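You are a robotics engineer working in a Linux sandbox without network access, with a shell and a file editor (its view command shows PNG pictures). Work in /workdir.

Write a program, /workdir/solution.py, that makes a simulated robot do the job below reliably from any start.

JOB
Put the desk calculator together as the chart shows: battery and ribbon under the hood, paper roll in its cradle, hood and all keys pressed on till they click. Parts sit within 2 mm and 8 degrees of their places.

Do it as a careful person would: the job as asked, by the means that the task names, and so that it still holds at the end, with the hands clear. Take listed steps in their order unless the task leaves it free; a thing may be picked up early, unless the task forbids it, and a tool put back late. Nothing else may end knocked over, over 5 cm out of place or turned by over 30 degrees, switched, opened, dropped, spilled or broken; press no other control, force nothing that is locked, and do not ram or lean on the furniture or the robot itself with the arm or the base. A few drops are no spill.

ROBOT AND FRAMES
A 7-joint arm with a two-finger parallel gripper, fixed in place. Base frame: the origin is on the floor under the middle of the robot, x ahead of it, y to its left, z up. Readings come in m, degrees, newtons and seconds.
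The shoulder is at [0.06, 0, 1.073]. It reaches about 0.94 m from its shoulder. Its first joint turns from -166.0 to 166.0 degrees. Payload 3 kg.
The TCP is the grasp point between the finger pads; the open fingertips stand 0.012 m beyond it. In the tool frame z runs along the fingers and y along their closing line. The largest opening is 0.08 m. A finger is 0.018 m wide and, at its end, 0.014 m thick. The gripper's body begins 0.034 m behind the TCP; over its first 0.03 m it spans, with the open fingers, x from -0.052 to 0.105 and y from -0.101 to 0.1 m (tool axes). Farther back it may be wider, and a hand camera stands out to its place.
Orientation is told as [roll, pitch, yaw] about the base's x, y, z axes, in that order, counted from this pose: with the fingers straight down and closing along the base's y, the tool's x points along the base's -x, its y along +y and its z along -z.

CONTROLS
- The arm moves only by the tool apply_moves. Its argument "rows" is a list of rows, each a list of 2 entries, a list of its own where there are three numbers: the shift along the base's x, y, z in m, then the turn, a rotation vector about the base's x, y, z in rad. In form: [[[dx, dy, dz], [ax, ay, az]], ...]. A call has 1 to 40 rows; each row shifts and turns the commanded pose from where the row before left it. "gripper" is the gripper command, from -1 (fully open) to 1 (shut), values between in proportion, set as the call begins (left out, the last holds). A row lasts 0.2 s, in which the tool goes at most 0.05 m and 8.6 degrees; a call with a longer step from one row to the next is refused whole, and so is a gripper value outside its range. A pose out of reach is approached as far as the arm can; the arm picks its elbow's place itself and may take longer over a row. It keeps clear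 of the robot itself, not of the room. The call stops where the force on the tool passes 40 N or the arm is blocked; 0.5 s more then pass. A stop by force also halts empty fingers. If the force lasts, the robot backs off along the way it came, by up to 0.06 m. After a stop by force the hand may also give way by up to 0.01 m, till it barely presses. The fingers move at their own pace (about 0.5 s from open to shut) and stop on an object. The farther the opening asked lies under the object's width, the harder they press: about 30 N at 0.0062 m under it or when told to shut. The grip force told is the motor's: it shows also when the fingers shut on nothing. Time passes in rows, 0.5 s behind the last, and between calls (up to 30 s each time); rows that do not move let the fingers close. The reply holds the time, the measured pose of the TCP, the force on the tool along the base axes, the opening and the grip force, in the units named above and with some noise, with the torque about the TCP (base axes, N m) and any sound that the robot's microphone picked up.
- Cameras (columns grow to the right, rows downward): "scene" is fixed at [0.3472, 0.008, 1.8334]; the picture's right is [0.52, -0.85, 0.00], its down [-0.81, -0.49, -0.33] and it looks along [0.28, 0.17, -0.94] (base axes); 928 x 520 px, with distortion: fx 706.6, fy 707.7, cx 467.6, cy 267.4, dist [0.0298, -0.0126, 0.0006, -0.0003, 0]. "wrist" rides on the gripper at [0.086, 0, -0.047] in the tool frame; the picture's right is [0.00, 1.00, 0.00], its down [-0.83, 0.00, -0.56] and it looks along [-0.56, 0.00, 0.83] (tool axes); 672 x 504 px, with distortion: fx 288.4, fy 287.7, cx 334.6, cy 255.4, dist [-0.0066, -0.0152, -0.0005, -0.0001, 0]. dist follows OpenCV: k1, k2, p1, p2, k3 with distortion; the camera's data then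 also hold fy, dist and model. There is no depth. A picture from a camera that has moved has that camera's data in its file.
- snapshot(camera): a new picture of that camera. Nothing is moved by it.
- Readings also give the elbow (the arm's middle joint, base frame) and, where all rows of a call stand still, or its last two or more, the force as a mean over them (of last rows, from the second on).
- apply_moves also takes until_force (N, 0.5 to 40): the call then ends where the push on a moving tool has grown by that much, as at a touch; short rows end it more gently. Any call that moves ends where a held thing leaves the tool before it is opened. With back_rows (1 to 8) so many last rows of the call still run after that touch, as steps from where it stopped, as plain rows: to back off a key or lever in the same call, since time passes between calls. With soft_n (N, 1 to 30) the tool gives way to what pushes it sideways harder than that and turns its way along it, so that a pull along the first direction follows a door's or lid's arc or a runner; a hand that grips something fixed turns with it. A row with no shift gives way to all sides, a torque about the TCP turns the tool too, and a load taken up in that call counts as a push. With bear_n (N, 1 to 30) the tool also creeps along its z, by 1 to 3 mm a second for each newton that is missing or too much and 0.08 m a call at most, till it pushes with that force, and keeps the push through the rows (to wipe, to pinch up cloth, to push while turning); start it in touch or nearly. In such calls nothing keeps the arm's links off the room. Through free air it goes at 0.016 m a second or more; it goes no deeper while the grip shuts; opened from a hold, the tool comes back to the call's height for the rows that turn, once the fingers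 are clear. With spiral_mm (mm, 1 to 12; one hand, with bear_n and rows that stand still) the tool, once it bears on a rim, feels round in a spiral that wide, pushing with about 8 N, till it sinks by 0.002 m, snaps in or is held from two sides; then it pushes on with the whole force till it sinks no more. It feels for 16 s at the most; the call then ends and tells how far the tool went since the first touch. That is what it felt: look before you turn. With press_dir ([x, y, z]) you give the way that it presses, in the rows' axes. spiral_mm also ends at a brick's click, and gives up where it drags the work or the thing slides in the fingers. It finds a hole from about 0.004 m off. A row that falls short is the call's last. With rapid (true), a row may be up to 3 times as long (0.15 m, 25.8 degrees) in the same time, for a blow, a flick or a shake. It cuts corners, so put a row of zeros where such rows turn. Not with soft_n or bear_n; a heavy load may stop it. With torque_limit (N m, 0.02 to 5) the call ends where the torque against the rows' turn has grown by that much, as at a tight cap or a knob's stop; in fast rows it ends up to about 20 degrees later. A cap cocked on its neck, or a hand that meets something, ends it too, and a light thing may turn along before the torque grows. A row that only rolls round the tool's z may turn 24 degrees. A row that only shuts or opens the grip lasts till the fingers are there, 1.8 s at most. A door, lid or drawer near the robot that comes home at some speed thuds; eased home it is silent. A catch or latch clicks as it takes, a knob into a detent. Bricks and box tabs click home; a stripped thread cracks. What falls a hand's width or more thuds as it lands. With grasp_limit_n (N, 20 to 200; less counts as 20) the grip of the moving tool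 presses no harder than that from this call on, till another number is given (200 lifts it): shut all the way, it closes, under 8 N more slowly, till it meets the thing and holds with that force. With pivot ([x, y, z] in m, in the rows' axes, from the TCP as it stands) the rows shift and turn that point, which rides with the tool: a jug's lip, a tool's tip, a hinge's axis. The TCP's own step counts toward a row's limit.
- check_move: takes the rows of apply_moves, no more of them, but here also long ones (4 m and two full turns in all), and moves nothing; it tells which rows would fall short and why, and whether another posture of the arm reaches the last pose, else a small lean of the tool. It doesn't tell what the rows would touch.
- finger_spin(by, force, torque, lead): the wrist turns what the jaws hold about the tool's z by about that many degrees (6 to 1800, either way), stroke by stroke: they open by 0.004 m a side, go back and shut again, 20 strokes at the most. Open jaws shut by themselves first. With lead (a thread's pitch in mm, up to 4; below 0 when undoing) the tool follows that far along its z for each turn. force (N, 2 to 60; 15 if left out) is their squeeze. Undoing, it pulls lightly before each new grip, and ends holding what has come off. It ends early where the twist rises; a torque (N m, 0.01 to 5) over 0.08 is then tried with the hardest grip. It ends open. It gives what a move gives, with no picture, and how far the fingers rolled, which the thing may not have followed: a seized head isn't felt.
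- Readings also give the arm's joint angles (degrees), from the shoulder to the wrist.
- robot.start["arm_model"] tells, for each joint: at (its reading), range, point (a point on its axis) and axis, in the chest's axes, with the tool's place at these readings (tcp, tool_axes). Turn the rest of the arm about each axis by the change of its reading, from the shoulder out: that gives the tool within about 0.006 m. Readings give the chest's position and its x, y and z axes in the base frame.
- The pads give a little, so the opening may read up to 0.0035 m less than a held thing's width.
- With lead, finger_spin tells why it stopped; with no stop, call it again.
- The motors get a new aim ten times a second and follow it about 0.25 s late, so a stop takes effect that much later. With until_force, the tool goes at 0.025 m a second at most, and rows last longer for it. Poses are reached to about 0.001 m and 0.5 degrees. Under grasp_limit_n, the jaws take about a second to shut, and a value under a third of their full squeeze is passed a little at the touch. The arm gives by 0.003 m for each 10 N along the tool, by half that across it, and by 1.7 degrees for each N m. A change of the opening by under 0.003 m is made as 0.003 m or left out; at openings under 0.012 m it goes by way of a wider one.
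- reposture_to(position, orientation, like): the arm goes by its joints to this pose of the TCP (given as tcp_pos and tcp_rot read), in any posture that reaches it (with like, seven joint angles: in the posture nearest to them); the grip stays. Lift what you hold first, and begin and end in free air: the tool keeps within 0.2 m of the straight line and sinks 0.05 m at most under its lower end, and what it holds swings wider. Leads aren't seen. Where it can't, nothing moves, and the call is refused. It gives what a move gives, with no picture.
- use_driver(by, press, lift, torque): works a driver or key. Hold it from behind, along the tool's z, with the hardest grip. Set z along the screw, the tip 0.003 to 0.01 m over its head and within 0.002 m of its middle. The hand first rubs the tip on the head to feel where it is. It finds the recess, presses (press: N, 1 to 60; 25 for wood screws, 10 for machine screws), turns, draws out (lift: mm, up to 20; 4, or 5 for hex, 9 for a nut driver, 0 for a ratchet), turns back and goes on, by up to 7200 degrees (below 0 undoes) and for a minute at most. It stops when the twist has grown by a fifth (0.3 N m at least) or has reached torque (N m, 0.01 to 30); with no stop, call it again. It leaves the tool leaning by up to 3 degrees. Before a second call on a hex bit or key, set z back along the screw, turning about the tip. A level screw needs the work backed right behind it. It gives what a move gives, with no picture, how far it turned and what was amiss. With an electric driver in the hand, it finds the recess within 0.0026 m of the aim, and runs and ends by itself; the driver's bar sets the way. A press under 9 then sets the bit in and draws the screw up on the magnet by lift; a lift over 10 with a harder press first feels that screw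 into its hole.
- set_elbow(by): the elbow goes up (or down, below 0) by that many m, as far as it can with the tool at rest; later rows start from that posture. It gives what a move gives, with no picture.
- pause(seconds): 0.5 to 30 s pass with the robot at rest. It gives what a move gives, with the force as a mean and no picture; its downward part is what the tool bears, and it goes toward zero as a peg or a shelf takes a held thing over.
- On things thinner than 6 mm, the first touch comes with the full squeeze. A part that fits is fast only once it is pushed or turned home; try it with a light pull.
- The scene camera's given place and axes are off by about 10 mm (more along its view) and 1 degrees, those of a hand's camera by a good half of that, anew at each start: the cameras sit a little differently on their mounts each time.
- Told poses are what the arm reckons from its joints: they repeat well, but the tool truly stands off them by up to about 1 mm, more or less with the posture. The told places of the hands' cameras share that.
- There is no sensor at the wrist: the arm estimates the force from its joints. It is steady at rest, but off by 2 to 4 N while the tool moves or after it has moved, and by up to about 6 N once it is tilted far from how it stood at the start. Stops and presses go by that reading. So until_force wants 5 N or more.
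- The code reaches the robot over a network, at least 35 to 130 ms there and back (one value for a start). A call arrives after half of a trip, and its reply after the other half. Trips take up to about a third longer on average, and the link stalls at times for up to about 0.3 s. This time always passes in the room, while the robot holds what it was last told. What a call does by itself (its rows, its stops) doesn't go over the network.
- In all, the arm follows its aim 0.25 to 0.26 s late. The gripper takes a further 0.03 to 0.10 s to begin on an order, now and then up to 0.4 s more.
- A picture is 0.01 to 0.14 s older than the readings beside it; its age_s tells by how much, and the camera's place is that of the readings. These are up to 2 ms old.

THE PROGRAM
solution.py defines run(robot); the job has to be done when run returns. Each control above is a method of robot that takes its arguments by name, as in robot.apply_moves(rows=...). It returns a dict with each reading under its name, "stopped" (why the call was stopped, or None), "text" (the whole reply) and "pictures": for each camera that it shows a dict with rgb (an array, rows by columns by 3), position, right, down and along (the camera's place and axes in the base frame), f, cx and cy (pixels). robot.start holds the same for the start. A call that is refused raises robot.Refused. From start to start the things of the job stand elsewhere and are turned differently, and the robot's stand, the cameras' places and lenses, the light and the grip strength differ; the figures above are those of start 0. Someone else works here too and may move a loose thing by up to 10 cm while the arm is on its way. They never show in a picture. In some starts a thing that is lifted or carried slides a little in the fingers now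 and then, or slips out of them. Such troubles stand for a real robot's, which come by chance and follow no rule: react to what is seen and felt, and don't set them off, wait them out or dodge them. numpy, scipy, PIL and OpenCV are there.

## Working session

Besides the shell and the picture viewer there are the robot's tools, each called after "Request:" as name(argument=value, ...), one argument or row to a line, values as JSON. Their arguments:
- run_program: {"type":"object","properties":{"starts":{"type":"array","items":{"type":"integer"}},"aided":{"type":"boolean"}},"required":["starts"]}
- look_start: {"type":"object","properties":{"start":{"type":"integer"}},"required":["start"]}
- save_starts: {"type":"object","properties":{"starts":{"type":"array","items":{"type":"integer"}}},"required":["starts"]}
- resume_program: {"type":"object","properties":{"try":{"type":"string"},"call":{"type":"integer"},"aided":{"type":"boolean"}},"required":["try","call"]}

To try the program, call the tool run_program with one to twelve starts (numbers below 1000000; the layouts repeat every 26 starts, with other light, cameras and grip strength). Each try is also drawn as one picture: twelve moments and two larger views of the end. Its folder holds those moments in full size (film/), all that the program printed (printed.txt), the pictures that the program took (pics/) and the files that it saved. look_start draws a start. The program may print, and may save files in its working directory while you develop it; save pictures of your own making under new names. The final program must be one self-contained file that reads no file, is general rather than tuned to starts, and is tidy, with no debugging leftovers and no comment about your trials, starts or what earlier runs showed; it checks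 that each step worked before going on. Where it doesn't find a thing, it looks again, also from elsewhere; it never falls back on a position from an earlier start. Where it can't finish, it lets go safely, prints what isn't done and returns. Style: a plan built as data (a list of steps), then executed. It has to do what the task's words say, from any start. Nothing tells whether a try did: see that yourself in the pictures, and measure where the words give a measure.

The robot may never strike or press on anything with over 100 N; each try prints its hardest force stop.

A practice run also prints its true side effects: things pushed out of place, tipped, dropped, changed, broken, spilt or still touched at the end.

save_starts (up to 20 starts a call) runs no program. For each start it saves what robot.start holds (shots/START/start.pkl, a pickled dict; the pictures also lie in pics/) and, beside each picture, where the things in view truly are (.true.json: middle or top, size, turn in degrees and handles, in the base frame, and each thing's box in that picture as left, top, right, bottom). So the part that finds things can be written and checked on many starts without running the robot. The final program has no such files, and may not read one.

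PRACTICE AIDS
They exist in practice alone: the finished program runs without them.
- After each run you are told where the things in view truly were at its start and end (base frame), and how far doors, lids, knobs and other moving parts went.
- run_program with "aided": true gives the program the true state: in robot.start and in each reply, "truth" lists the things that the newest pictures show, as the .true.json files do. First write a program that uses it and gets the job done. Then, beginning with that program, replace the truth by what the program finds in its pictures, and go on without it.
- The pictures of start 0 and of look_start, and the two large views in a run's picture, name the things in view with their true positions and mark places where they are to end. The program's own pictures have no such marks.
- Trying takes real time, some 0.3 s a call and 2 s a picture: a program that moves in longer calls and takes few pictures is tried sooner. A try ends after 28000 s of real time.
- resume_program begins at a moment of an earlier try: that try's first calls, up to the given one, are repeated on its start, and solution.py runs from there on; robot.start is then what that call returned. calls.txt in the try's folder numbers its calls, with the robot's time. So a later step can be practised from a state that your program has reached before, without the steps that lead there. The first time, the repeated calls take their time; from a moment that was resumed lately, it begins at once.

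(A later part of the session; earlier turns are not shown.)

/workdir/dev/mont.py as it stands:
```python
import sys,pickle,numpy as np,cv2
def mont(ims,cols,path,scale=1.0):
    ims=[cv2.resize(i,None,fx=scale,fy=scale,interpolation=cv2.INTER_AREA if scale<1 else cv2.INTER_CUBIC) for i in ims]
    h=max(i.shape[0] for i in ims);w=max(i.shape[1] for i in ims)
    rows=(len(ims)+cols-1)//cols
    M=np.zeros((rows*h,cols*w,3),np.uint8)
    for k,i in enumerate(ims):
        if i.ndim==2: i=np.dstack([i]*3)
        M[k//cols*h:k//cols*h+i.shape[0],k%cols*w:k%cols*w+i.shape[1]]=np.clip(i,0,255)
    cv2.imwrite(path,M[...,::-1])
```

View /tmp/a.png

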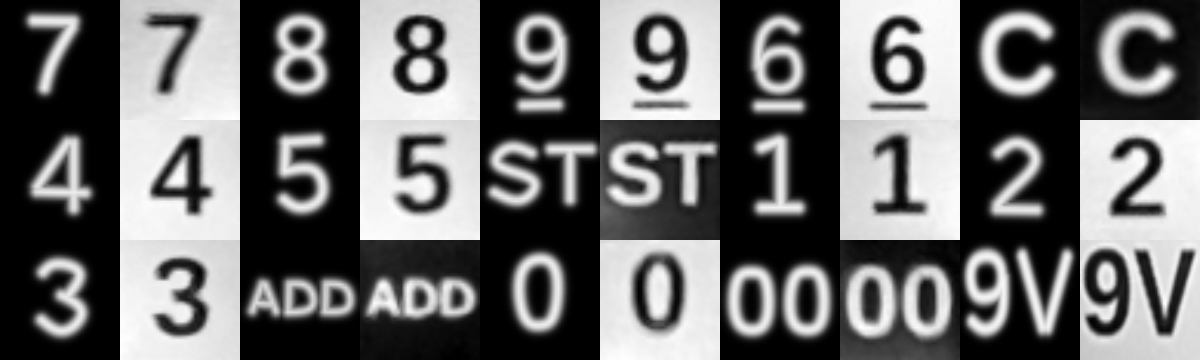

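```bash
cd /workdir; ls; ls src dev runs; wc -l src/*.py; cat src/00_head.py src/10_geometry.py src/20_models.py src/30_picture.py
```

```text
dev
pics
runs
shots
solution.py
src
start0
dev:
base.py
e1.py
e2.py
e3.py
e4.py
g1.py
g2.py
g3.py
g4.py
g5.py
g6.py
g7.py
g8.py
g9.py
kin.py
lib.py
mont.py
p9.npy
sfm.py
strokes.pkl
strokes.py
t1.py
t2.py
t3.py
t4.py
tops13.pkl

runs:
002_start1
004_start9
005_start9
006_start9
007_start13
007_start9

src:
00_head.py
10_geometry.py
20_models.py
30_picture.py
35_edges.py
50_arm.py
   10 src/00_head.py
   88 src/10_geometry.py
   31 src/20_models.py
  134 src/30_picture.py
  118 src/35_edges.py
  104 src/50_arm.py
  485 total
"""Put the desk calculator together as its chart shows."""

from dataclasses import dataclass, field

import cv2
import numpy as np
from numpy.linalg import inv
from scipy.interpolate import CubicSpline
from scipy.optimize import least_squares, minimize
from scipy.spatial.transform import Rotation

# ---------------------------------------------------------------- geometry

MM = 0.001
UP = np.array([0.0, 0.0, 1.0])


def pose(x=0.0, y=0.0, z=0.0, yaw=0.0, pitch=0.0):
    """A 4 x 4 transform; the angles are in degrees."""
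    result = np.eye(4)
    result[:3, :3] = Rotation.from_euler("yz", [pitch, yaw], degrees=True).as_matrix()
    result[:3, 3] = x, y, z
    return result


def twist(step):
    """The transform of a shift (m) and a rotation vector (rad)."""
    result = np.eye(4)
    result[:3, :3] = cv2.Rodrigues(np.array(step[3:], float))[0]
    result[:3, 3] = step[:3]
    return result


def untwist(transform):
    return np.r_[transform[:3, 3], Rotation.from_matrix(transform[:3, :3]).as_rotvec()]


def carry(transform, points):
    return np.asarray(points) @ transform[:3, :3].T + transform[:3, 3]


def raised(transform, height):
    result = transform.copy()
    result[2, 3] += height
    return result


def yaw_of(transform):
    return np.degrees(np.arctan2(-transform[0, 1], transform[1, 1]))


def tilt_of(transform):
    return np.degrees(np.arccos(np.clip(transform[2, 2], -1, 1)))


def apart(a, b):
    """The level distance between two poses."""
    return np.linalg.norm(a[:2, 3] - b[:2, 3])


def unit(vectors):
    return vectors / (np.linalg.norm(vectors, axis=-1, keepdims=True) + 1e-12)


def grid(*axes):
    return np.stack(np.meshgrid(*axes, indexing="ij"), -1).reshape(-1, len(axes))


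class Box:
    """A box between two corners (mm) in a frame."""

    def __init__(self, low, high, frame=np.eye(4)):
        self.low, self.high, self.frame = np.array(low) * MM, np.array(high) * MM, frame

    def at(self, frame):
        return Box(self.low / MM, self.high / MM, frame @ self.frame)

    def corners(self, inset=0.0):
        return carry(self.frame, grid(*zip(self.low + inset, self.high - inset)))

    def points(self, spacing):
        counts = np.ceil((self.high - self.low) / spacing).astype(int) + 1
        points = grid(*map(np.linspace, self.low, self.high, counts))
        return carry(self.frame, points[((points == self.low) | (points == self.high)).any(1)])

    def distance(self, points):
        """How far points lie outside the box; below zero inside."""
        local = carry(inv(self.frame), points)
        over = np.maximum(self.low - local, local - self.high)
        return np.linalg.norm(np.maximum(over, 0), axis=-1) + np.minimum(over.max(-1), 0)

    def hides(self, eye, points, margin=0.0):
        """Which points the box covers when they are seen from the eye."""
        start = carry(inv(self.frame), eye)
        way = carry(inv(self.frame), points) - start + 1e-12
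        a, b = (self.low - margin - start) / way, (self.high + margin - start) / way
        enter, leave = np.minimum(a, b).max(-1), np.maximum(a, b).min(-1)
        return (enter < leave) & (enter < 1) & (leave > 0)

# ---------------------------------------------------------------- the robot and the fixed things (mm)

SHOULDER = np.array([0.06, 0.0, 1.073])
FINGERS_DOWN = np.diag([-1.0, 1.0, -1.0, 1.0])
FINGERTIP = 12 * MM
FULL_OPENING = 80 * MM
HAND_BODY = [Box((-22, -102, -64), (22, 102, -34)), Box((-33, -104, -125), (33, 104, -64)),
             Box((-53, -26, -105), (0, 26, -34)), Box((66, -20, -80), (106, 20, -34)),
             Box((20, -10, -125), (90, 10, -65)), Box((-55, -55, -290), (55, 55, -125))]


def finger_boxes(opening):
    half = opening / 2 / MM
    steps = [(-6, 12, 9, 14.5), (-12, -6, 9, 18), (-18, -12, 9, 22), (-40, -18, 11, 26.5)]
    return [Box((-side, low, back), (side, high, front)) for back, front, side, thick in steps
            for low, high in ((half, half + thick), (-half - thick, -half))]


NOMINAL_DESK = 0.78
DECK = Box((-105, -102.5, 0), (105, 102.5, 36))
PLATE = Box((-98, -98, 36.5), (20, 20, 36.6))
BAY = Box((43, -94, 36), (87, 14, 43.4))
DISPLAY = Box((-98, 38, 36), (20, 98, 66))
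CRADLE = Box((32, 45, 36), (98, 86, 56))

CHART_LEAN = 60.0
CHART = Box((-206, 0, -6), (206, 298, 0), twist([0, 0, 0, np.radians(CHART_LEAN), 0, 0]))
CHART_PRINT = [((-206, 0, 206, 298), 1.0), ((-192, 12, 54, 252), 0.6), ((-177, 188, -51, 231), 0.15),
               ((-26, 183, 42, 236), 1.0), ((-182, 18, -44, 155), 0.3), ((-177, 23, -83, 150), 0.75),
               ((-21, 18, 39, 153), 0.95), ((-9, 90, 26, 141), 0.15), ((-6, 28, 24, 79), 0.2)]

# ---------------------------------------------------------------- pictures


class Picture:
    """A picture with its camera; mount corrects the camera's told place."""

    def __init__(self, data, mount=np.eye(4), hand=()):
        self.rgb = np.asarray(data["rgb"], np.float32)
        self.log = np.log(self.rgb + 6)
        self.focus = np.array([data["f"], data.get("fy", data["f"])])
        self.centre = np.array([data["cx"], data["cy"]])
        self.lens = data.get("dist", np.zeros(5))
        self.told = np.eye(4)
        self.told[:3, :3] = Rotation.from_matrix(np.c_[data["right"], data["down"], data["along"]]).as_matrix()
        self.told[:3, 3] = data["position"]
        self.hand = hand
        self.remount(mount)

    def remount(self, mount):
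        self.frame = self.told @ mount
        self.eye = self.frame[:3, 3]

    def project(self, points):
        """The pixels of points in the base frame; far outside the picture for those out of view."""
        local = (points - self.eye) @ self.frame[:3, :3]
        depth = np.maximum(local[..., 2], 1e-6)
        x, y = local[..., 0] / depth, local[..., 1] / depth
        k1, k2, p1, p2, k3 = self.lens
        r = np.minimum(x * x + y * y, 2.6)
        bend = 1 + r * (k1 + r * (k2 + r * k3)) + 2 * np.clip(p1 * y + p2 * x, -0.1, 0.1)
        return np.clip(np.stack([x * bend + p2 * r, y * bend + p1 * r], -1) * self.focus + self.centre, -9e3, 9e3)

    def sees(self, points, covers=(), margin=1 * MM):
        """Which points are in the picture, and covered neither by the hand nor by the given boxes."""
        pixels = self.project(points)
        seen = ((pixels > 4) & (pixels < np.array(self.rgb.shape[1::-1]) - 5)).all(-1)
        for box in [*self.hand, *covers]:
            seen[seen] = ~box.hides(self.eye, points[seen], margin)
        return seen

    def read(self, image, points):
        return interpolate(image, self.project(points))


def interpolate(image, pixels):
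    """The values of an image between its pixels."""
    pixels = np.clip(pixels, 0, np.array(image.shape[1::-1]) - 1.001)
    column, row = pixels[..., 0].astype(int), pixels[..., 1].astype(int)
    a, b = (pixels[..., 0] - column).astype(np.float32), (pixels[..., 1] - row).astype(np.float32)
    if image.ndim == 3:
        a, b = a[..., None], b[..., None]
    return ((image[row, column] * (1 - a) + image[row, column + 1] * a) * (1 - b)
            + (image[row + 1, column] * (1 - a) + image[row + 1, column + 1] * a) * b)


def blurred(image, sigma):
    return cv2.GaussianBlur(image, (0, 0), sigma)


def normalised(values):
    centred = values - values.mean(-1, keepdims=True)
    return unit(centred)


def search(picture, image, pattern, centre, reach, step, yaws, covers=()):
    """Slide and turn a pattern of points and values over the desk; gives the best correlation and its pose."""
    points, values = pattern
    half, rim = int(reach / step), int(np.linalg.norm(points[:, :2], axis=1).max() / step) + 1
    axis = np.arange(-half - rim, half + rim + 1) * step
    heights, layer_of = np.unique(points[:, 2], return_inverse=True)
    layers = []
    for height in heights:
        floor = centre + grid(axis, axis, [height])
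        seen = picture.sees(floor, covers)
        layer = picture.read(image, floor)
        layer[~seen] = layer[seen].mean() if seen.any() else 0
        layers.append(layer.reshape(len(axis), len(axis)))
    squares = [layer * layer for layer in layers]
    weights, size = normalised(values).astype(np.float32), 2 * half + 1
    floor_variance = len(points) * (0.15 * image.std()) ** 2
    best = (-1.0, None)
    for yaw in yaws:
        total, square, product = np.zeros((3, size, size), np.float32)
        cells = np.round(carry(pose(yaw=yaw), points)[:, :2] / step).astype(int) + rim
        for (i, j), k, weight in zip(cells, layer_of, weights):
            window = np.s_[i:i + size, j:j + size]
            total += layers[k][window]
            square += squares[k][window]
            product += layers[k][window] * weight
        score = product / np.sqrt(np.maximum(square - total * total / len(points), 0) + floor_variance)
        i, j = np.unravel_index(score.argmax(), score.shape)
        if score[i, j] > best[0]:
            best = (float(score[i, j]), pose(*(centre + [(i - half) * step, (j - half) * step, 0]), yaw))
    return best


def polish(pictures, images, pattern, start, covers=()):
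    """Move a pattern on the desk to where it correlates best with several pictures."""
    points, values = pattern
    seen = [picture.sees(carry(start, points), covers) for picture in pictures]
    used = [(picture, image, points[s], normalised(values[s]), s.mean())
            for picture, image, s in zip(pictures, images, seen) if s.mean() > 0.3]
    if not used:
        return 0.0, start

    def moved(p):
        return start @ pose(p[0] * MM, p[1] * MM, 0, p[2])

    def misfit(p):
        scores = [normalised(picture.read(image, carry(moved(p), own))) @ wanted
                  for picture, image, own, wanted, _ in used]
        return -np.average(scores, weights=[entry[-1] for entry in used])

    options = {"initial_simplex": np.r_[np.zeros((1, 3)), 4 * np.eye(3)], "xatol": 0.1, "fatol": 1e-3}
    result = minimize(misfit, np.zeros(3), method="Nelder-Mead", options=options)
    return -result.fun, moved(result.x)


def calculator_pattern(covered=()):
    """The light deck with its dark key plate and bay, without the places that parts cover."""
    points = grid(np.arange(-101.5, 103, 7), np.arange(-100, 36, 7), [37]) * MM
    for box in covered:
        points = points[box.distance(points) > 9 * MM]
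    return points, 1.0 - ((PLATE.distance(points) < 1 * MM) | (BAY.distance(points) < 0))


def chart_pattern():
    """The chart's print, with a border of darker surroundings."""
    flat = grid(np.arange(-231, 232, 14), np.arange(7, 325, 16), [0])
    values = np.full(len(flat), 0.3)
    for (left, bottom, right, top), value in CHART_PRINT:
        values[((flat[:, :2] > (left, bottom)) & (flat[:, :2] < (right, top))).all(1)] = value
    return carry(CHART.frame, flat * MM), values
```

```bash
cd /workdir; cat src/35_edges.py src/50_arm.py dev/e4.py dev/lib.py
```

```text
# ---------------------------------------------------------------- exact fits


@dataclass
class Edges:
    """Points on a thing's outline (in its own frame), and where a picture shows them."""
    picture: Picture
    points: np.ndarray
    pixels: np.ndarray
    normals: np.ndarray
    expected: int

    def misfit(self, frame):
        return ((self.picture.project(carry(frame, self.points)) - self.pixels) * self.normals).sum(1)


def along(start, end, spacing, skip):
    length = np.linalg.norm(end - start)
    count = int((length - 2 * skip) / spacing)
    return start + unit(end - start) * np.linspace(skip, length - skip, max(count, 0))[:, None]


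def outline(picture, frame, corners, rounding, spacing):
    """Points, tangents and outward directions on the outline of a convex thing with rounded edges."""
    eye = carry(inv(frame), picture.eye)
    local = carry(inv(picture.frame) @ frame, corners)
    flat = local[:, :2] / np.maximum(local[:, 2:], 1e-3)
    ring = corners[cv2.convexHull(flat.astype(np.float32), returnPoints=False)[:, 0]]
    found = []
    for start, end in zip(ring, np.roll(ring, -1, 0)):
        outward = unit(np.cross(end - start, start - eye))
        outward *= np.sign(outward @ (start - corners.mean(0)))
        points = along(start, end, spacing, spacing / 2) if np.linalg.norm(end - start) > 2 * spacing else [(start + end) / 2]
        found += [(point + rounding * outward, unit(end - start), outward) for point in points]
    return np.array(found).reshape(-1, 3, 3).transpose(1, 0, 2)


def find_edges(picture, image, frame, rim, reach, covers=(), least=8.0):
    """Look across an expected outline for the strongest step: in a grey image, dark inside to light outside."""
    points, tangents, outward = rim
    seen = picture.sees(carry(frame, points), covers)
    points, tangents, outward = points[seen], tangents[seen], outward[seen]
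    pixels = picture.project(carry(frame, points))
    tangent = unit(picture.project(carry(frame, points + tangents * MM / 10)) - pixels)
    normal = tangent[:, ::-1] * [-1, 1]
    normal *= np.sign(((picture.project(carry(frame, points + outward * MM / 10)) - pixels) * normal).sum(1))[:, None]
    offsets = np.arange(-reach - 1, reach + 1.01, 0.25)
    line = pixels[:, None] + normal[:, None] * offsets[:, None]
    profile = sum(interpolate(image, line + side * tangent[:, None]) for side in (-1.2, 0, 1.2)) / 3
    slope, offsets = profile[:, 8:] - profile[:, :-8], offsets[4:-4]
    strength = np.linalg.norm(slope, axis=2) if image.ndim == 3 else np.maximum(slope, 0)
    peak = (strength[:, 1:-1] >= strength[:, :-2]) & (strength[:, 1:-1] >= strength[:, 2:])
    merit = peak * strength[:, 1:-1] * np.exp(-0.5 * (offsets[1:-1] / reach) ** 2)
    index, best = np.arange(len(points)), merit.argmax(1) + 1
    around = np.clip(best[:, None] + np.arange(-4, 5), 0, len(offsets) - 1)
    crest = np.maximum(strength[index[:, None], around] - 0.7 * strength[index, best][:, None], 0) + 1e-9
    offset = (crest * offsets[around]).sum(1) / crest.sum(1)
    good = merit[index, best - 1] > least
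    return Edges(picture, points[good], (pixels + normal * offset[:, None])[good], normal[good], len(points))


def softened(misfit, scale):
    """Residuals whose squares grow only slowly for outliers."""
    return np.sign(misfit) * np.sqrt(np.log1p((misfit / scale) ** 2))


def agreement(edges, frame):
    """The share of the expected edge points that lie where the pose has them, and their number."""
    hits = sum(int((np.abs(e.misfit(frame)) < 1.0).sum()) for e in edges)
    return hits / max(sum(e.expected for e in edges), 1), hits


def calculator_edges(picture, frame, reach, covered, covers=()):
    """The dark outlines of the key plate and, while it is bare, of the bay."""
    covers = [box.at(frame) for box in (*covered, DISPLAY, CRADLE)] + list(covers)
    red = picture.rgb[..., 0]
    plate = outline(picture, frame, PLATE.corners(), 0, 4 * MM)
    edges = [find_edges(picture, red, frame, plate, reach, covers + [BAY.at(frame)], 14)]
    if not any(box.distance(BAY.corners()).max() < 1 * MM for box in covered):
        edges.append(find_edges(picture, red, frame, outline(picture, frame, BAY.corners(), 0, 6 * MM), reach, covers, 14))
    return edges


def fit_calculator(pictures, start, covered=(), covers=(), reaches=(8, 4, 2)):
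    """The calculator's pose from its edges; also the share and number of edge points that agree."""
    step, leeway = np.zeros(6), np.array([0.02, 0.02, 0.001, 0.001, 0.001, 0.1])
    for reach in reaches:
        edges = [e for p in pictures for e in calculator_edges(p, start @ twist(step), reach, covered, covers)]

        def residuals(p):
            misfit = np.concatenate([e.misfit(start @ twist(p)) for e in edges])
            return np.r_[softened(misfit, reach / 4), p / leeway]

        step = least_squares(residuals, step, x_scale=leeway, max_nfev=25).x
    frame = start @ twist(step)
    return (frame, *agreement(edges, frame))


def fit_mount(pictures, starts, mount):
    """How the hand's camera really sits, and the calculator's pose, from several views of the calculator."""
    leeway = np.r_[[0.01] * 3, [0.02] * 3, 0.05, 0.05, 0.0005, 0.1]
    edges = [calculator_edges(picture, frame, 2, ()) for picture, frame in zip(pictures, starts)]
    x, y, yaw = *starts[0][:2, 3], yaw_of(starts[0])

    def frame_of(p):
        return pose(x + p[6], y + p[7], NOMINAL_DESK + p[8], yaw + np.degrees(p[9]))

    def residuals(p):
        for picture in pictures:
            picture.remount(twist(p[:6]))
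        return np.concatenate([e.misfit(frame_of(p)) for own in edges for e in own])

    found = np.r_[untwist(mount), np.zeros(4)]
    for scale in (8, 2, 0.6):
        found = least_squares(lambda p: np.r_[softened(residuals(p), scale) / 3, p / leeway], found, x_scale=leeway).x
    spread = np.median(np.abs(residuals(found)))
    return twist(found[:6]), frame_of(found), spread

# ---------------------------------------------------------------- the arm

REST = [[0.0, 0.0, 0.0], [0.0, 0.0, 0.0]]


class Trouble(Exception):
    """A step did not go as planned."""


def azimuth(point):
    return np.degrees(np.arctan2(point[1] - SHOULDER[1], point[0] - SHOULDER[0]))


def hand_at(point, yaw, pitch=0.0):
    """A tool pose with the fingers down, then leant about their closing line."""
    return pose(*point, yaw, pitch) @ FINGERS_DOWN


def wrist_turn(tool):
    """The tool's yaw counted from the arm's own direction, within the last joint's sweep."""
    return (yaw_of(tool) - azimuth(tool[:3, 3]) + 135) % 360 - 135


def pitch_of(tool):
    return np.degrees(np.arctan2(tool[2, 0], -tool[2, 2]))


def reachable(tool):
    flange = carry(tool, [0, 0, -0.207]) - SHOULDER
    sideways = unit(flange - tool[:3, 2] * (flange @ tool[:3, 2]))
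    return 0.24 < np.linalg.norm(flange - 0.088 * sideways) < 0.712 and -105 < wrist_turn(tool) < 195


def way(start, goal, stride=0.04):
    """Tool poses on the straight line to the goal, turning the way that the wrist allows."""
    swing = (azimuth(goal[:3, 3]) - azimuth(start[:3, 3]) + 180) % 360 - 180
    turn, lean = wrist_turn(goal) - wrist_turn(start) + swing, pitch_of(goal) - pitch_of(start)
    shift = goal[:3, 3] - start[:3, 3]
    count = int(max(np.linalg.norm(shift) / stride, np.hypot(turn, lean) / 7.5)) + 1
    return [hand_at(start[:3, 3] + shift * s, yaw_of(start) + turn * s, pitch_of(start) + lean * s)
            for s in np.arange(1, count + 1) / count]


class Arm:
    """The robot's controls, in terms of tool poses."""

    def __init__(self, robot):
        self.robot, self.state, self.mount = robot, robot.start, np.eye(4)

    @property
    def tool(self):
        result = pose(*self.state["tcp_pos"])
        result[:3, :3] = Rotation.from_euler("xyz", self.state["tcp_rot"], degrees=True).as_matrix()
        return result @ FINGERS_DOWN

    @property
    def opening(self):
        return self.state["width"]

    @property
    def push(self):
        return self.state.get("mean force", self.state["force"])[2]

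    @property
    def clicked(self):
        return any(sound in str(self.state.get("heard", "")) for sound in ("snap", "click"))

    def send(self, rows, opening=None, **options):
        if opening is not None:
            options["gripper"] = float(np.clip(1 - 2 * opening / FULL_OPENING, -1, 1))
        try:
            self.state = self.robot.apply_moves(rows=rows, **options)
        except self.robot.Refused as refusal:
            raise Trouble(f"a move was refused: {refusal}")
        return self.state["stopped"]

    def rows_through(self, goals, stride):
        rows, here = [], self.tool
        for goal in goals:
            for there in way(here, goal, stride):
                turn = Rotation.from_matrix(there[:3, :3] @ here[:3, :3].T).as_rotvec()
                rows.append([(there[:3, 3] - here[:3, 3]).tolist(), turn.tolist()])
                here = there
        return rows

    def move(self, *goals, opening=None, stride=0.04, settle=1):
        """Go through the poses in free air and come to rest."""
        rows = self.rows_through(goals, stride) + [REST] * settle
        for first in range(0, len(rows), 40):
            stopped = self.send(rows[first:first + 40], opening)
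            if stopped:
                raise Trouble(f"a move was stopped: {stopped}")

    def set_opening(self, opening):
        self.send([REST], opening)

    def look(self):
        data = self.robot.snapshot(camera="wrist")["pictures"]["wrist"]
        hand = finger_boxes(self.opening + 1 * MM) + HAND_BODY[:1]
        return Picture(data, self.mount, [box.at(self.tool) for box in hand])

    def overview(self):
        return Picture(self.robot.snapshot(camera="scene")["pictures"]["scene"])

import pickle,time
LOG=[]
_look=Arm.look
def look(self):
    data = self.robot.snapshot(camera="wrist")
    LOG.append(dict(data=data['pictures']['wrist'],tool=self.tool,opening=self.opening,truth=data.get('truth'),tag=TAG[0]))
    hand = finger_boxes(self.opening + 1 * MM) + HAND_BODY[:1]
    return Picture(data['pictures']['wrist'], self.mount, [box.at(self.tool) for box in hand])
Arm.look=look
TAG=['']
def polar(point,radius,height):
    d=point[:2]-SHOULDER[:2]; r=np.linalg.norm(d)
    return np.r_[SHOULDER[:2]+d*min(1,radius/r),height]
def run(robot):
    arm=Arm(robot)
    P=Picture(robot.start['pictures']['scene'])
    im=blurred(P.rgb[...,0],1.2)
    s,T=search(P,im,calculator_pattern(),np.array([0.3,0.2,0.78]),0.7,0.007,np.arange(0,360,8))
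    az=azimuth(T[:3,3])
    TAG[0]='first'
    arm.move(hand_at(carry(pose(*T[:3,3],az),[-0.05,0,0.26]),az))
    P0=P=arm.look()
    im=blurred(P.rgb[...,0],1.5)
    s,T=search(P,im,calculator_pattern(),T[:3,3],0.15,0.005,np.arange(0,360,6))
    s,T=polish([P],[im],calculator_pattern(),T)
    T,share,n=fit_calculator([P],T)
    print('first',s,share,n)
    pics,frames=[P],[T]
    TAG[0]='cal'
    for turn,h,pitch,back in [(0,0.15,0,0.0),(-75,0.14,0,0.0),(-30,0.11,0,0.0),(0,0.13,20,0.05),(75,0.14,0,0.0),(150,0.15,0,-0.0),(0,0.12,-15,0.0)]:
        c=carry(T,[-0.02,-0.04,h])
        arm.move(hand_at(carry(pose(*c,az+turn),[-back,0,0]),az+turn,pitch),settle=2)
        P=arm.look(); im=blurred(P.rgb[...,0],3)
        s,F=search(P,im,calculator_pattern(),T[:3,3],0.04,0.003,yaw_of(T)+np.array([-2,0,2]))
        s,F=polish([P],[im],calculator_pattern(),F)
        F,share,n=fit_calculator([P],F,reaches=(16,8,4,2))
        pics.append(P);frames.append(F)
        print(turn,round(s,2),round(share,2),n,end='; ')
        if len(pics)>=3:
            arm.mount,T,spread=fit_mount(pics,frames,arm.mount)
            frames=[fit_calculator([p],T)[0] for p in pics]
    arm.mount,T,spread=fit_mount(pics,frames,arm.mount)
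    print('\nmount',np.round(untwist(arm.mount)*[1e3,1e3,1e3,57.3,57.3,57.3],2),np.round(T[:3,3],4),round(yaw_of(T),2),round(spread,2))
    im=blurred(P0.rgb[...,2],4)
    s3,Cc=search(P0,im,chart_pattern(),T[:3,3],0.45,0.012,az-90+np.arange(-90,91,6))
    s4,Cc=polish(pics,[blurred(p.rgb[...,2],4) for p in pics],chart_pattern(),Cc); c=inv(T)@Cc
    print('chart',round(s3,2),round(s4,2),np.round(c[:2,3]*1e3),round(yaw_of(c),1))
    TAG[0]='survey'
    arm.move(raised(arm.tool,0.06))
    for x,y in [(-0.28,-0.22),(-0.42,-0.22),(-0.42,-0.1),(-0.28,-0.1),(0.1,-0.22),(0.1,-0.1),(0.25,-0.1),(0.25,-0.22),(0.38,-0.22)]:
        c=carry(Cc,[x,y+0.02,0.17]); c=polar(c,0.78,c[2])
        arm.move(hand_at(c,azimuth(c)),settle=2); arm.look()
    if CLOSE:
      TAG[0]='close'
      for x in list(np.arange(-0.46,-0.2,0.06))+list(np.arange(0.05,0.36,0.06)):
        for y in (-0.21,-0.14,-0.07) if round(x/0.06)%2 else (-0.07,-0.14,-0.21):
          c=carry(Cc,[x,y,0.085]); c=polar(c,0.78,c[2])
          if x==0.05: arm.move(raised(arm.tool,0.05),raised(hand_at(c,yaw_of(Cc)+90),0.05))
          arm.move(hand_at(c,yaw_of(Cc)+90),settle=2); arm.look()
    pickle.dump(dict(log=LOG,mount=arm.mount,calc=T,chart=Cc),open('log.pkl','wb'))
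import glob,sys,pickle,json,time
sys.path.insert(0,'/workdir/dev')
for _f in sorted(glob.glob('/workdir/src/*.py')): exec(compile(open(_f).read(),_f,'exec'))
from mont import mont
def truth(i):
    T={}
    for c in ('scene','wrist'):
        for t in json.load(open(f'/workdir/shots/{i%26}/pics/000_{c}.true.json'))['things']: T[t['name']]=t
    return T
def tpose(t): return pose(*t['centre'][:2],t['foot_top_z'][0],t['yaw'])
def load(run):
    D=pickle.load(open(f'/workdir/runs/{run}/log.pkl','rb'))
    for e in D['log']:
        e['pic']=Picture(e['data'],e.get('mount',D['mount']) if e['tag'] not in('first','cal') else D['mount'],[b.at(e['tool']) for b in finger_boxes(e['opening']+MM)+HAND_BODY[:1]])
    return D
def rect(P,F,xr,yr,z,res,image=None):
    xs=np.arange(xr[0],xr[1]+1e-9,res); ys=np.arange(yr[1],yr[0]-1e-9,-res)
    X=carry(F,np.stack(np.broadcast_arrays(xs[None,:],ys[:,None],z),-1)*MM)
    uv=P.project(X).astype(np.float32)
    return cv2.remap(P.rgb if image is None else image,uv[...,0],uv[...,1],cv2.INTER_CUBIC)
```

```bash
cd /workdir; cat dev/t4.py; echo ------; cat dev/strokes.py; python3 dev/strokes.py; cat dev/mont.py; ls runs/007_start13 | head -30
```

```text
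src=open('dev/t3.py').read(); exec(src[:src.index('out={}')])
k='hood'; F0=pickle.load(open('dev/tops13.pkl','rb'))[k][0]
s=np.array([49,113,22,1.5]); x=np.zeros(4)
use=[P for P in pics if P.sees(carry(F0,corners(k,s)),covers).mean()>0.7 and np.linalg.norm(P.eye-F0[:3,3])<0.3]
fr=lambda x:F0@pose(x[0]*MM,x[1]*MM,x[2]*MM,x[3])
for reach in (10,8,6,4,3,2,2,2):
    E=[find_edges(P,P.c,fr(x),outline(P,fr(x),corners(k,s),s[3]*MM,3*MM),reach) for P in use]
    def res(p):
        sc=np.diag([*(p[4:7]/s[:3]),1]) 
        return np.r_[softened(np.concatenate([e.misfit(fr(p)@sc) for e in E]),reach/4),p[2]/0.1]
    r=least_squares(res,np.r_[x,s[:3]]); x=r.x[:4]; s[:3]=r.x[4:]
    print(k,len(use),np.round(x,2),np.round(s,2),agreement(E,fr(x)))
print(fr(x)[:3,3],yaw_of(fr(x)))
ims=[]
for P,e in zip(use,E):
    c=P.project(carry(fr(x),[0,0,0.01])); Z=2.2
    A=np.array([[Z,0,230-Z*c[0]],[0,Z,200-Z*c[1]]]); im=cv2.warpAffine(P.rgb,A,(460,400),flags=cv2.INTER_CUBIC)
    for u,v in P.project(carry(fr(x),e.points))@A[:,:2].T+A[:,2]: cv2.circle(im,(int(round(u)),int(round(v))),1,(0,255,0),-1)
    ims.append(im)
mont(ims[:8],4,'/tmp/a.png')
------
exec(open('dev/lib.py').read())
tops=pickle.load(open('dev/tops13.pkl','rb'))
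def loop(cx,cy,rx,ry): return [(cx,cy+ry),(cx+.8*rx,cy+.68*ry),(cx+.8*rx,cy-.68*ry),(cx,cy-ry),(cx-.8*rx,cy-.68*ry),(cx-.8*rx,cy+.68*ry),(cx,cy+ry)]
G={'seven':(1.7,[[(-2.8,5.2),(2.8,5.2)],[(2.6,4.8),(0.4,0.8),(-0.5,-3.5)]]),
'eight':(1.7,[loop(0,3.3,2.4,2.1),loop(0,-1.2,2.7,2.4)]),
'nine':(1.7,[loop(0,2.7,2.5,2.6),[(2.6,2.5),(2.3,-1.5),(0,-3.6),(-2.3,-2.5)],[(-3,-5.7),(3,-5.7)]]),
'six':(1.7,[loop(0.1,-1,2.5,2.6),[(-2.6,-0.5),(-2.1,3.3),(0.2,5.4),(2.3,4.3)],[(-3,-5.7),(3,-5.7)]]),
'clear':(1.9,[[(3.7,3.7),(0.2,5.4),(-3.6,2.8),(-3.6,-1),(0.2,-3.6),(3.8,-1.8)]]),
'four':(1.7,[[(1.7,5.3),(1.7,-3.6)],[(1.2,5.2),(-3.2,-1.2)],[(-3.2,-1.4),(3.3,-1.4)]]),
'five':(1.7,[[(2.5,5.2),(-2,5.2)],[(-2,5.2),(-2.3,1)],[(-2.3,1),(0.4,1.9),(2.8,-0.7),(0,-3.6),(-2.6,-2.2)]]),
'subtotal':(1.5,[[(-1.4,3.3),(-3.6,4.2),(-5.8,2.6),(-3.6,0.9),(-1.1,-0.9),(-3.6,-2.7),(-6,-1.5)],[(0.9,4.1),(6.5,4.1)],[(3.7,4.1),(3.7,-2.7)]]),
'one':(1.7,[[(0.4,5.3),(0.4,-3.5)],[(0.2,5.3),(-2.3,3.8)],[(-2.5,-3.5),(3,-3.5)]]),
'two':(1.7,[[(-2.4,3.7),(0,5.4),(2.5,3.2),(0,0),(-2.6,-3.3)],[(-2.6,-3.5),(2.9,-3.5)]]),
'three':(1.7,[[(-2.4,3.9),(0,5.4),(2.4,3.3),(-0.4,1)],[(-0.4,1),(2.7,-1.2),(0,-3.6),(-2.7,-2)]]),
'add':(0.8,[[(-6.6,-1.7),(-4.7,2.4)],[(-4.7,2.4),(-2.8,-1.7)],[(-5.8,-0.7),(-3.6,-0.7)],[(-1.5,2.3),(-1.5,-1.7)],[(-1.5,2.3),(1.2,1.8),(1.2,-1.2),(-1.5,-1.7)],[(3.2,2.3),(3.2,-1.7)],[(3.2,2.3),(5.9,1.8),(5.9,-1.2),(3.2,-1.7)]]),
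'zero':(1.6,[loop(0,1,2.6,4.3)]),
'double':(1.4,[loop(-3.6,0.3,2.4,4),loop(3.6,0.3,2.4,4)]),
'battery':(2.0,[loop(-5.2,3,2.6,2.7),[(-2.6,3),(-2.9,-1.5),(-5.2,-3.8),(-7.6,-2.6)],[(0.4,5.5),(4.4,-3.8)],[(8.4,5.5),(4.4,-3.8)]]),
}
def curve(p):
    p=np.array(p,float); closed=len(p)>2 and np.allclose(p[0],p[-1])
    if closed: p[-1]=p[0]
    return CubicSpline(np.linspace(0,1,len(p)),p,bc_type='periodic' if closed else 'natural')(np.linspace(0,1,8*len(p)-7))
def ink(strokes,w,X,soft=0.45):
    d=np.full(len(X),9.)
    for s in strokes:
        c=curve(s); a=c[:-1]; b=c[1:]-a
        t=np.clip(((X[:,None]-a)*b).sum(2)/(b*b).sum(1),0,1)
        d=np.minimum(d,np.linalg.norm(X[:,None]-a-t[...,None]*b,axis=2).min(1))
    return 1/(1+np.exp((d-w/2)/(soft/1.7)))
ims=[];res_={}
for k,(w,S) in G.items():
    L=12 if k not in('add','zero','battery') else 26
    st=tops[k][1][...,1:].mean(-1); c=slice(int(120-7.5/L*120),int(120+7.5/L*120))
    st=(st-st[:,c,c].mean((1,2),keepdims=True))/st[:,c,c].std((1,2),keepdims=True); im=np.median(st,0).astype(np.float32)
    if k=='double': im=im[::-1,::-1].copy()
    ext=7.6 if k!='battery' else 10
    X=grid(np.arange(-ext,ext+.1,0.4),np.arange(-7.6,7.7,0.4)); v=interpolate(im,np.c_[120+X[:,0]*120/L,120-X[:,1]*120/L])
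    closed=[len(s)>2 and s[0]==s[-1] for s in S]; free=[np.array(s[:-1] if c else s) for s,c in zip(S,closed)]
    x0=np.concatenate([f.ravel() for f in free])
    def unpack(x):
        o=[];i=0
        for f,c in zip(free,closed):
            p=x[i:i+f.size].reshape(-1,2); i+=f.size; o.append(np.r_[p,p[:1]] if c else p)
        return o
    def res(x):
        A=np.c_[ink(unpack(x[1:]),x[0],X),np.ones(len(X)),X]
        return np.r_[A@np.linalg.lstsq(A,v,rcond=None)[0]-v,(x[1:]-x0)*0.8,(x[0]-w)*10]
    r=least_squares(res,np.r_[w,x0],max_nfev=15); S2=[np.round(s,1) for s in unpack(r.x[1:])]
    t=ink(S2,r.x[0],X); n=len(set(X[:,0]))
    res_[k]=(round(float(r.x[0]),1),S2); print(k,res_[k][0],round(abs(np.corrcoef(t,v)[0,1]),3),' | '.join(' '.join(f'{a+0:g},{b+0:g}' for a,b in s) for s in S2))
    ims+= [cv2.resize(np.rot90(a.reshape(n,-1)).astype(np.float32),(120,120)) for a in (t*255,(v-v.min())/np.ptp(v)*255)]
pickle.dump(res_,open('dev/strokes.pkl','wb'))
mont(ims,10,'/tmp/a.png')
seven 1.6 0.972 -3.4,5.1 1.7,5 | 1.6,4.3 -0.9,-0.1 -2,-3.6
eight 1.5 0.971 -0.1,5.1 2.2,4.2 2,2 -0.1,0.9 -2,2.2 -2,4.1 -0.1,5.1 | 0,0.9 1.9,0.2 2.6,-2.4 -0.1,-3.7 -2.5,-2.1 -1.7,0.2 0,0.9
nine 1.4 0.931 -0.1,5.1 2,4.1 2.2,1.4 0.1,0.2 -2.1,1 -2.1,4 -0.1,5.1 | 2.7,2.7 2.3,-1.8 -0.1,-3.5 -2.3,-2.6 | -2.2,-5.9 2.3,-5.8
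six 1.4 0.951 0.2,1.2 1.9,0.4 2.2,-2.2 0.3,-3.7 -2.2,-2.7 -2.1,0.2 0.2,1.2 | -2.9,-0.9 -2.3,3.3 -0.1,5 1.9,4.1 | -2.8,-6 2.4,-6
clear 2.1 0.993 3.2,3.7 0.6,5.1 -3.4,3.5 -3.3,-1.9 0.8,-3.5 3.3,-1.8
four 1.4 0.975 1.8,4.9 1.8,-3.7 | 1,4.9 -3,-0.9 | -3,-1.5 3.3,-1.7
five 1.5 0.982 2.3,5.2 -1.9,4.9 | -1.8,5 -2,1.1 | -2,1.1 1.9,1.2 2.8,-2 0.2,-3.6 -2.1,-2.5
subtotal 1.4 0.951 -1.1,3.5 -4,4.2 -5.7,2.4 -3.3,1 -0.7,-0.5 -2.5,-2.6 -5.9,-1.6 | 1.4,4 6.6,4 | 3.9,4 3.9,-2.5
one 1.6 0.965 0.1,5 0.1,-3.5 | -0.1,5.1 -2.4,4.2 | -2.4,-3.6 2.4,-3.6
two 1.5 0.984 -2.8,3.5 -0.1,4.8 2,2.5 -0.6,-0.8 -2.9,-3.2 | -3,-3.8 2.2,-3.9
three 1.5 0.969 -2.2,3.6 -0.3,4.7 2.5,3.5 0.8,0.3 | 0.2,0.6 2.8,-1.6 0.6,-4 -2.4,-2.6
add 1.1 0.981 -6.2,-1.4 -4.9,2.1 | -4.5,2 -3.1,-1.5 | -5.8,-0.4 -3.6,-0.6 | -1.4,2.1 -1.5,-1.6 | -1.4,2.1 1.1,1.6 1.5,-0.9 -1.6,-1.6 | 3.4,2 3.3,-1.5 | 3.4,2.1 6,1.5 6.2,-1 3.2,-1.5
zero 1.6 0.983 -0.1,5.3 2.1,3.5 1.9,-1.6 0.1,-3.3 -2.1,-2 -2.5,3.2 -0.1,5.3
double 1.6 0.964 -3.6,3.6 -1.8,2.3 -1.7,-2.3 -3.6,-3.9 -5.7,-2.3 -5.6,2.4 -3.6,3.6 | 3.6,3.7 5.4,2.4 5.5,-2.3 3.6,-3.9 1.5,-2.3 1.7,2.4 3.6,3.7
battery 1.8 0.97 -5.3,5.7 -3.3,4.3 -3.3,1.7 -5.2,0.4 -7.8,1 -8.1,4.5 -5.3,5.7 | -2.8,2.9 -3.2,-2 -5.8,-3.8 -8.1,-2.8 | 0.4,5.7 3.8,-3.6 | 8,5.6 4.7,-3.6
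import sys,pickle,numpy as np,cv2
def mont(ims,cols,path,scale=1.0):
    ims=[cv2.resize(i,None,fx=scale,fy=scale,interpolation=cv2.INTER_AREA if scale<1 else cv2.INTER_CUBIC) for i in ims]
    h=max(i.shape[0] for i in ims);w=max(i.shape[1] for i in ims)
    rows=(len(ims)+cols-1)//cols
    M=np.zeros((rows*h,cols*w,3),np.uint8)
    for k,i in enumerate(ims):
        if i.ndim==2: i=np.dstack([i]*3)
        M[k//cols*h:k//cols*h+i.shape[0],k%cols*w:k%cols*w+i.shape[1]]=np.clip(i,0,255)
    cv2.imwrite(path,M[...,::-1])
calls.txt
film
film.png
log.pkl
pics
printed.txt
solution.py
```

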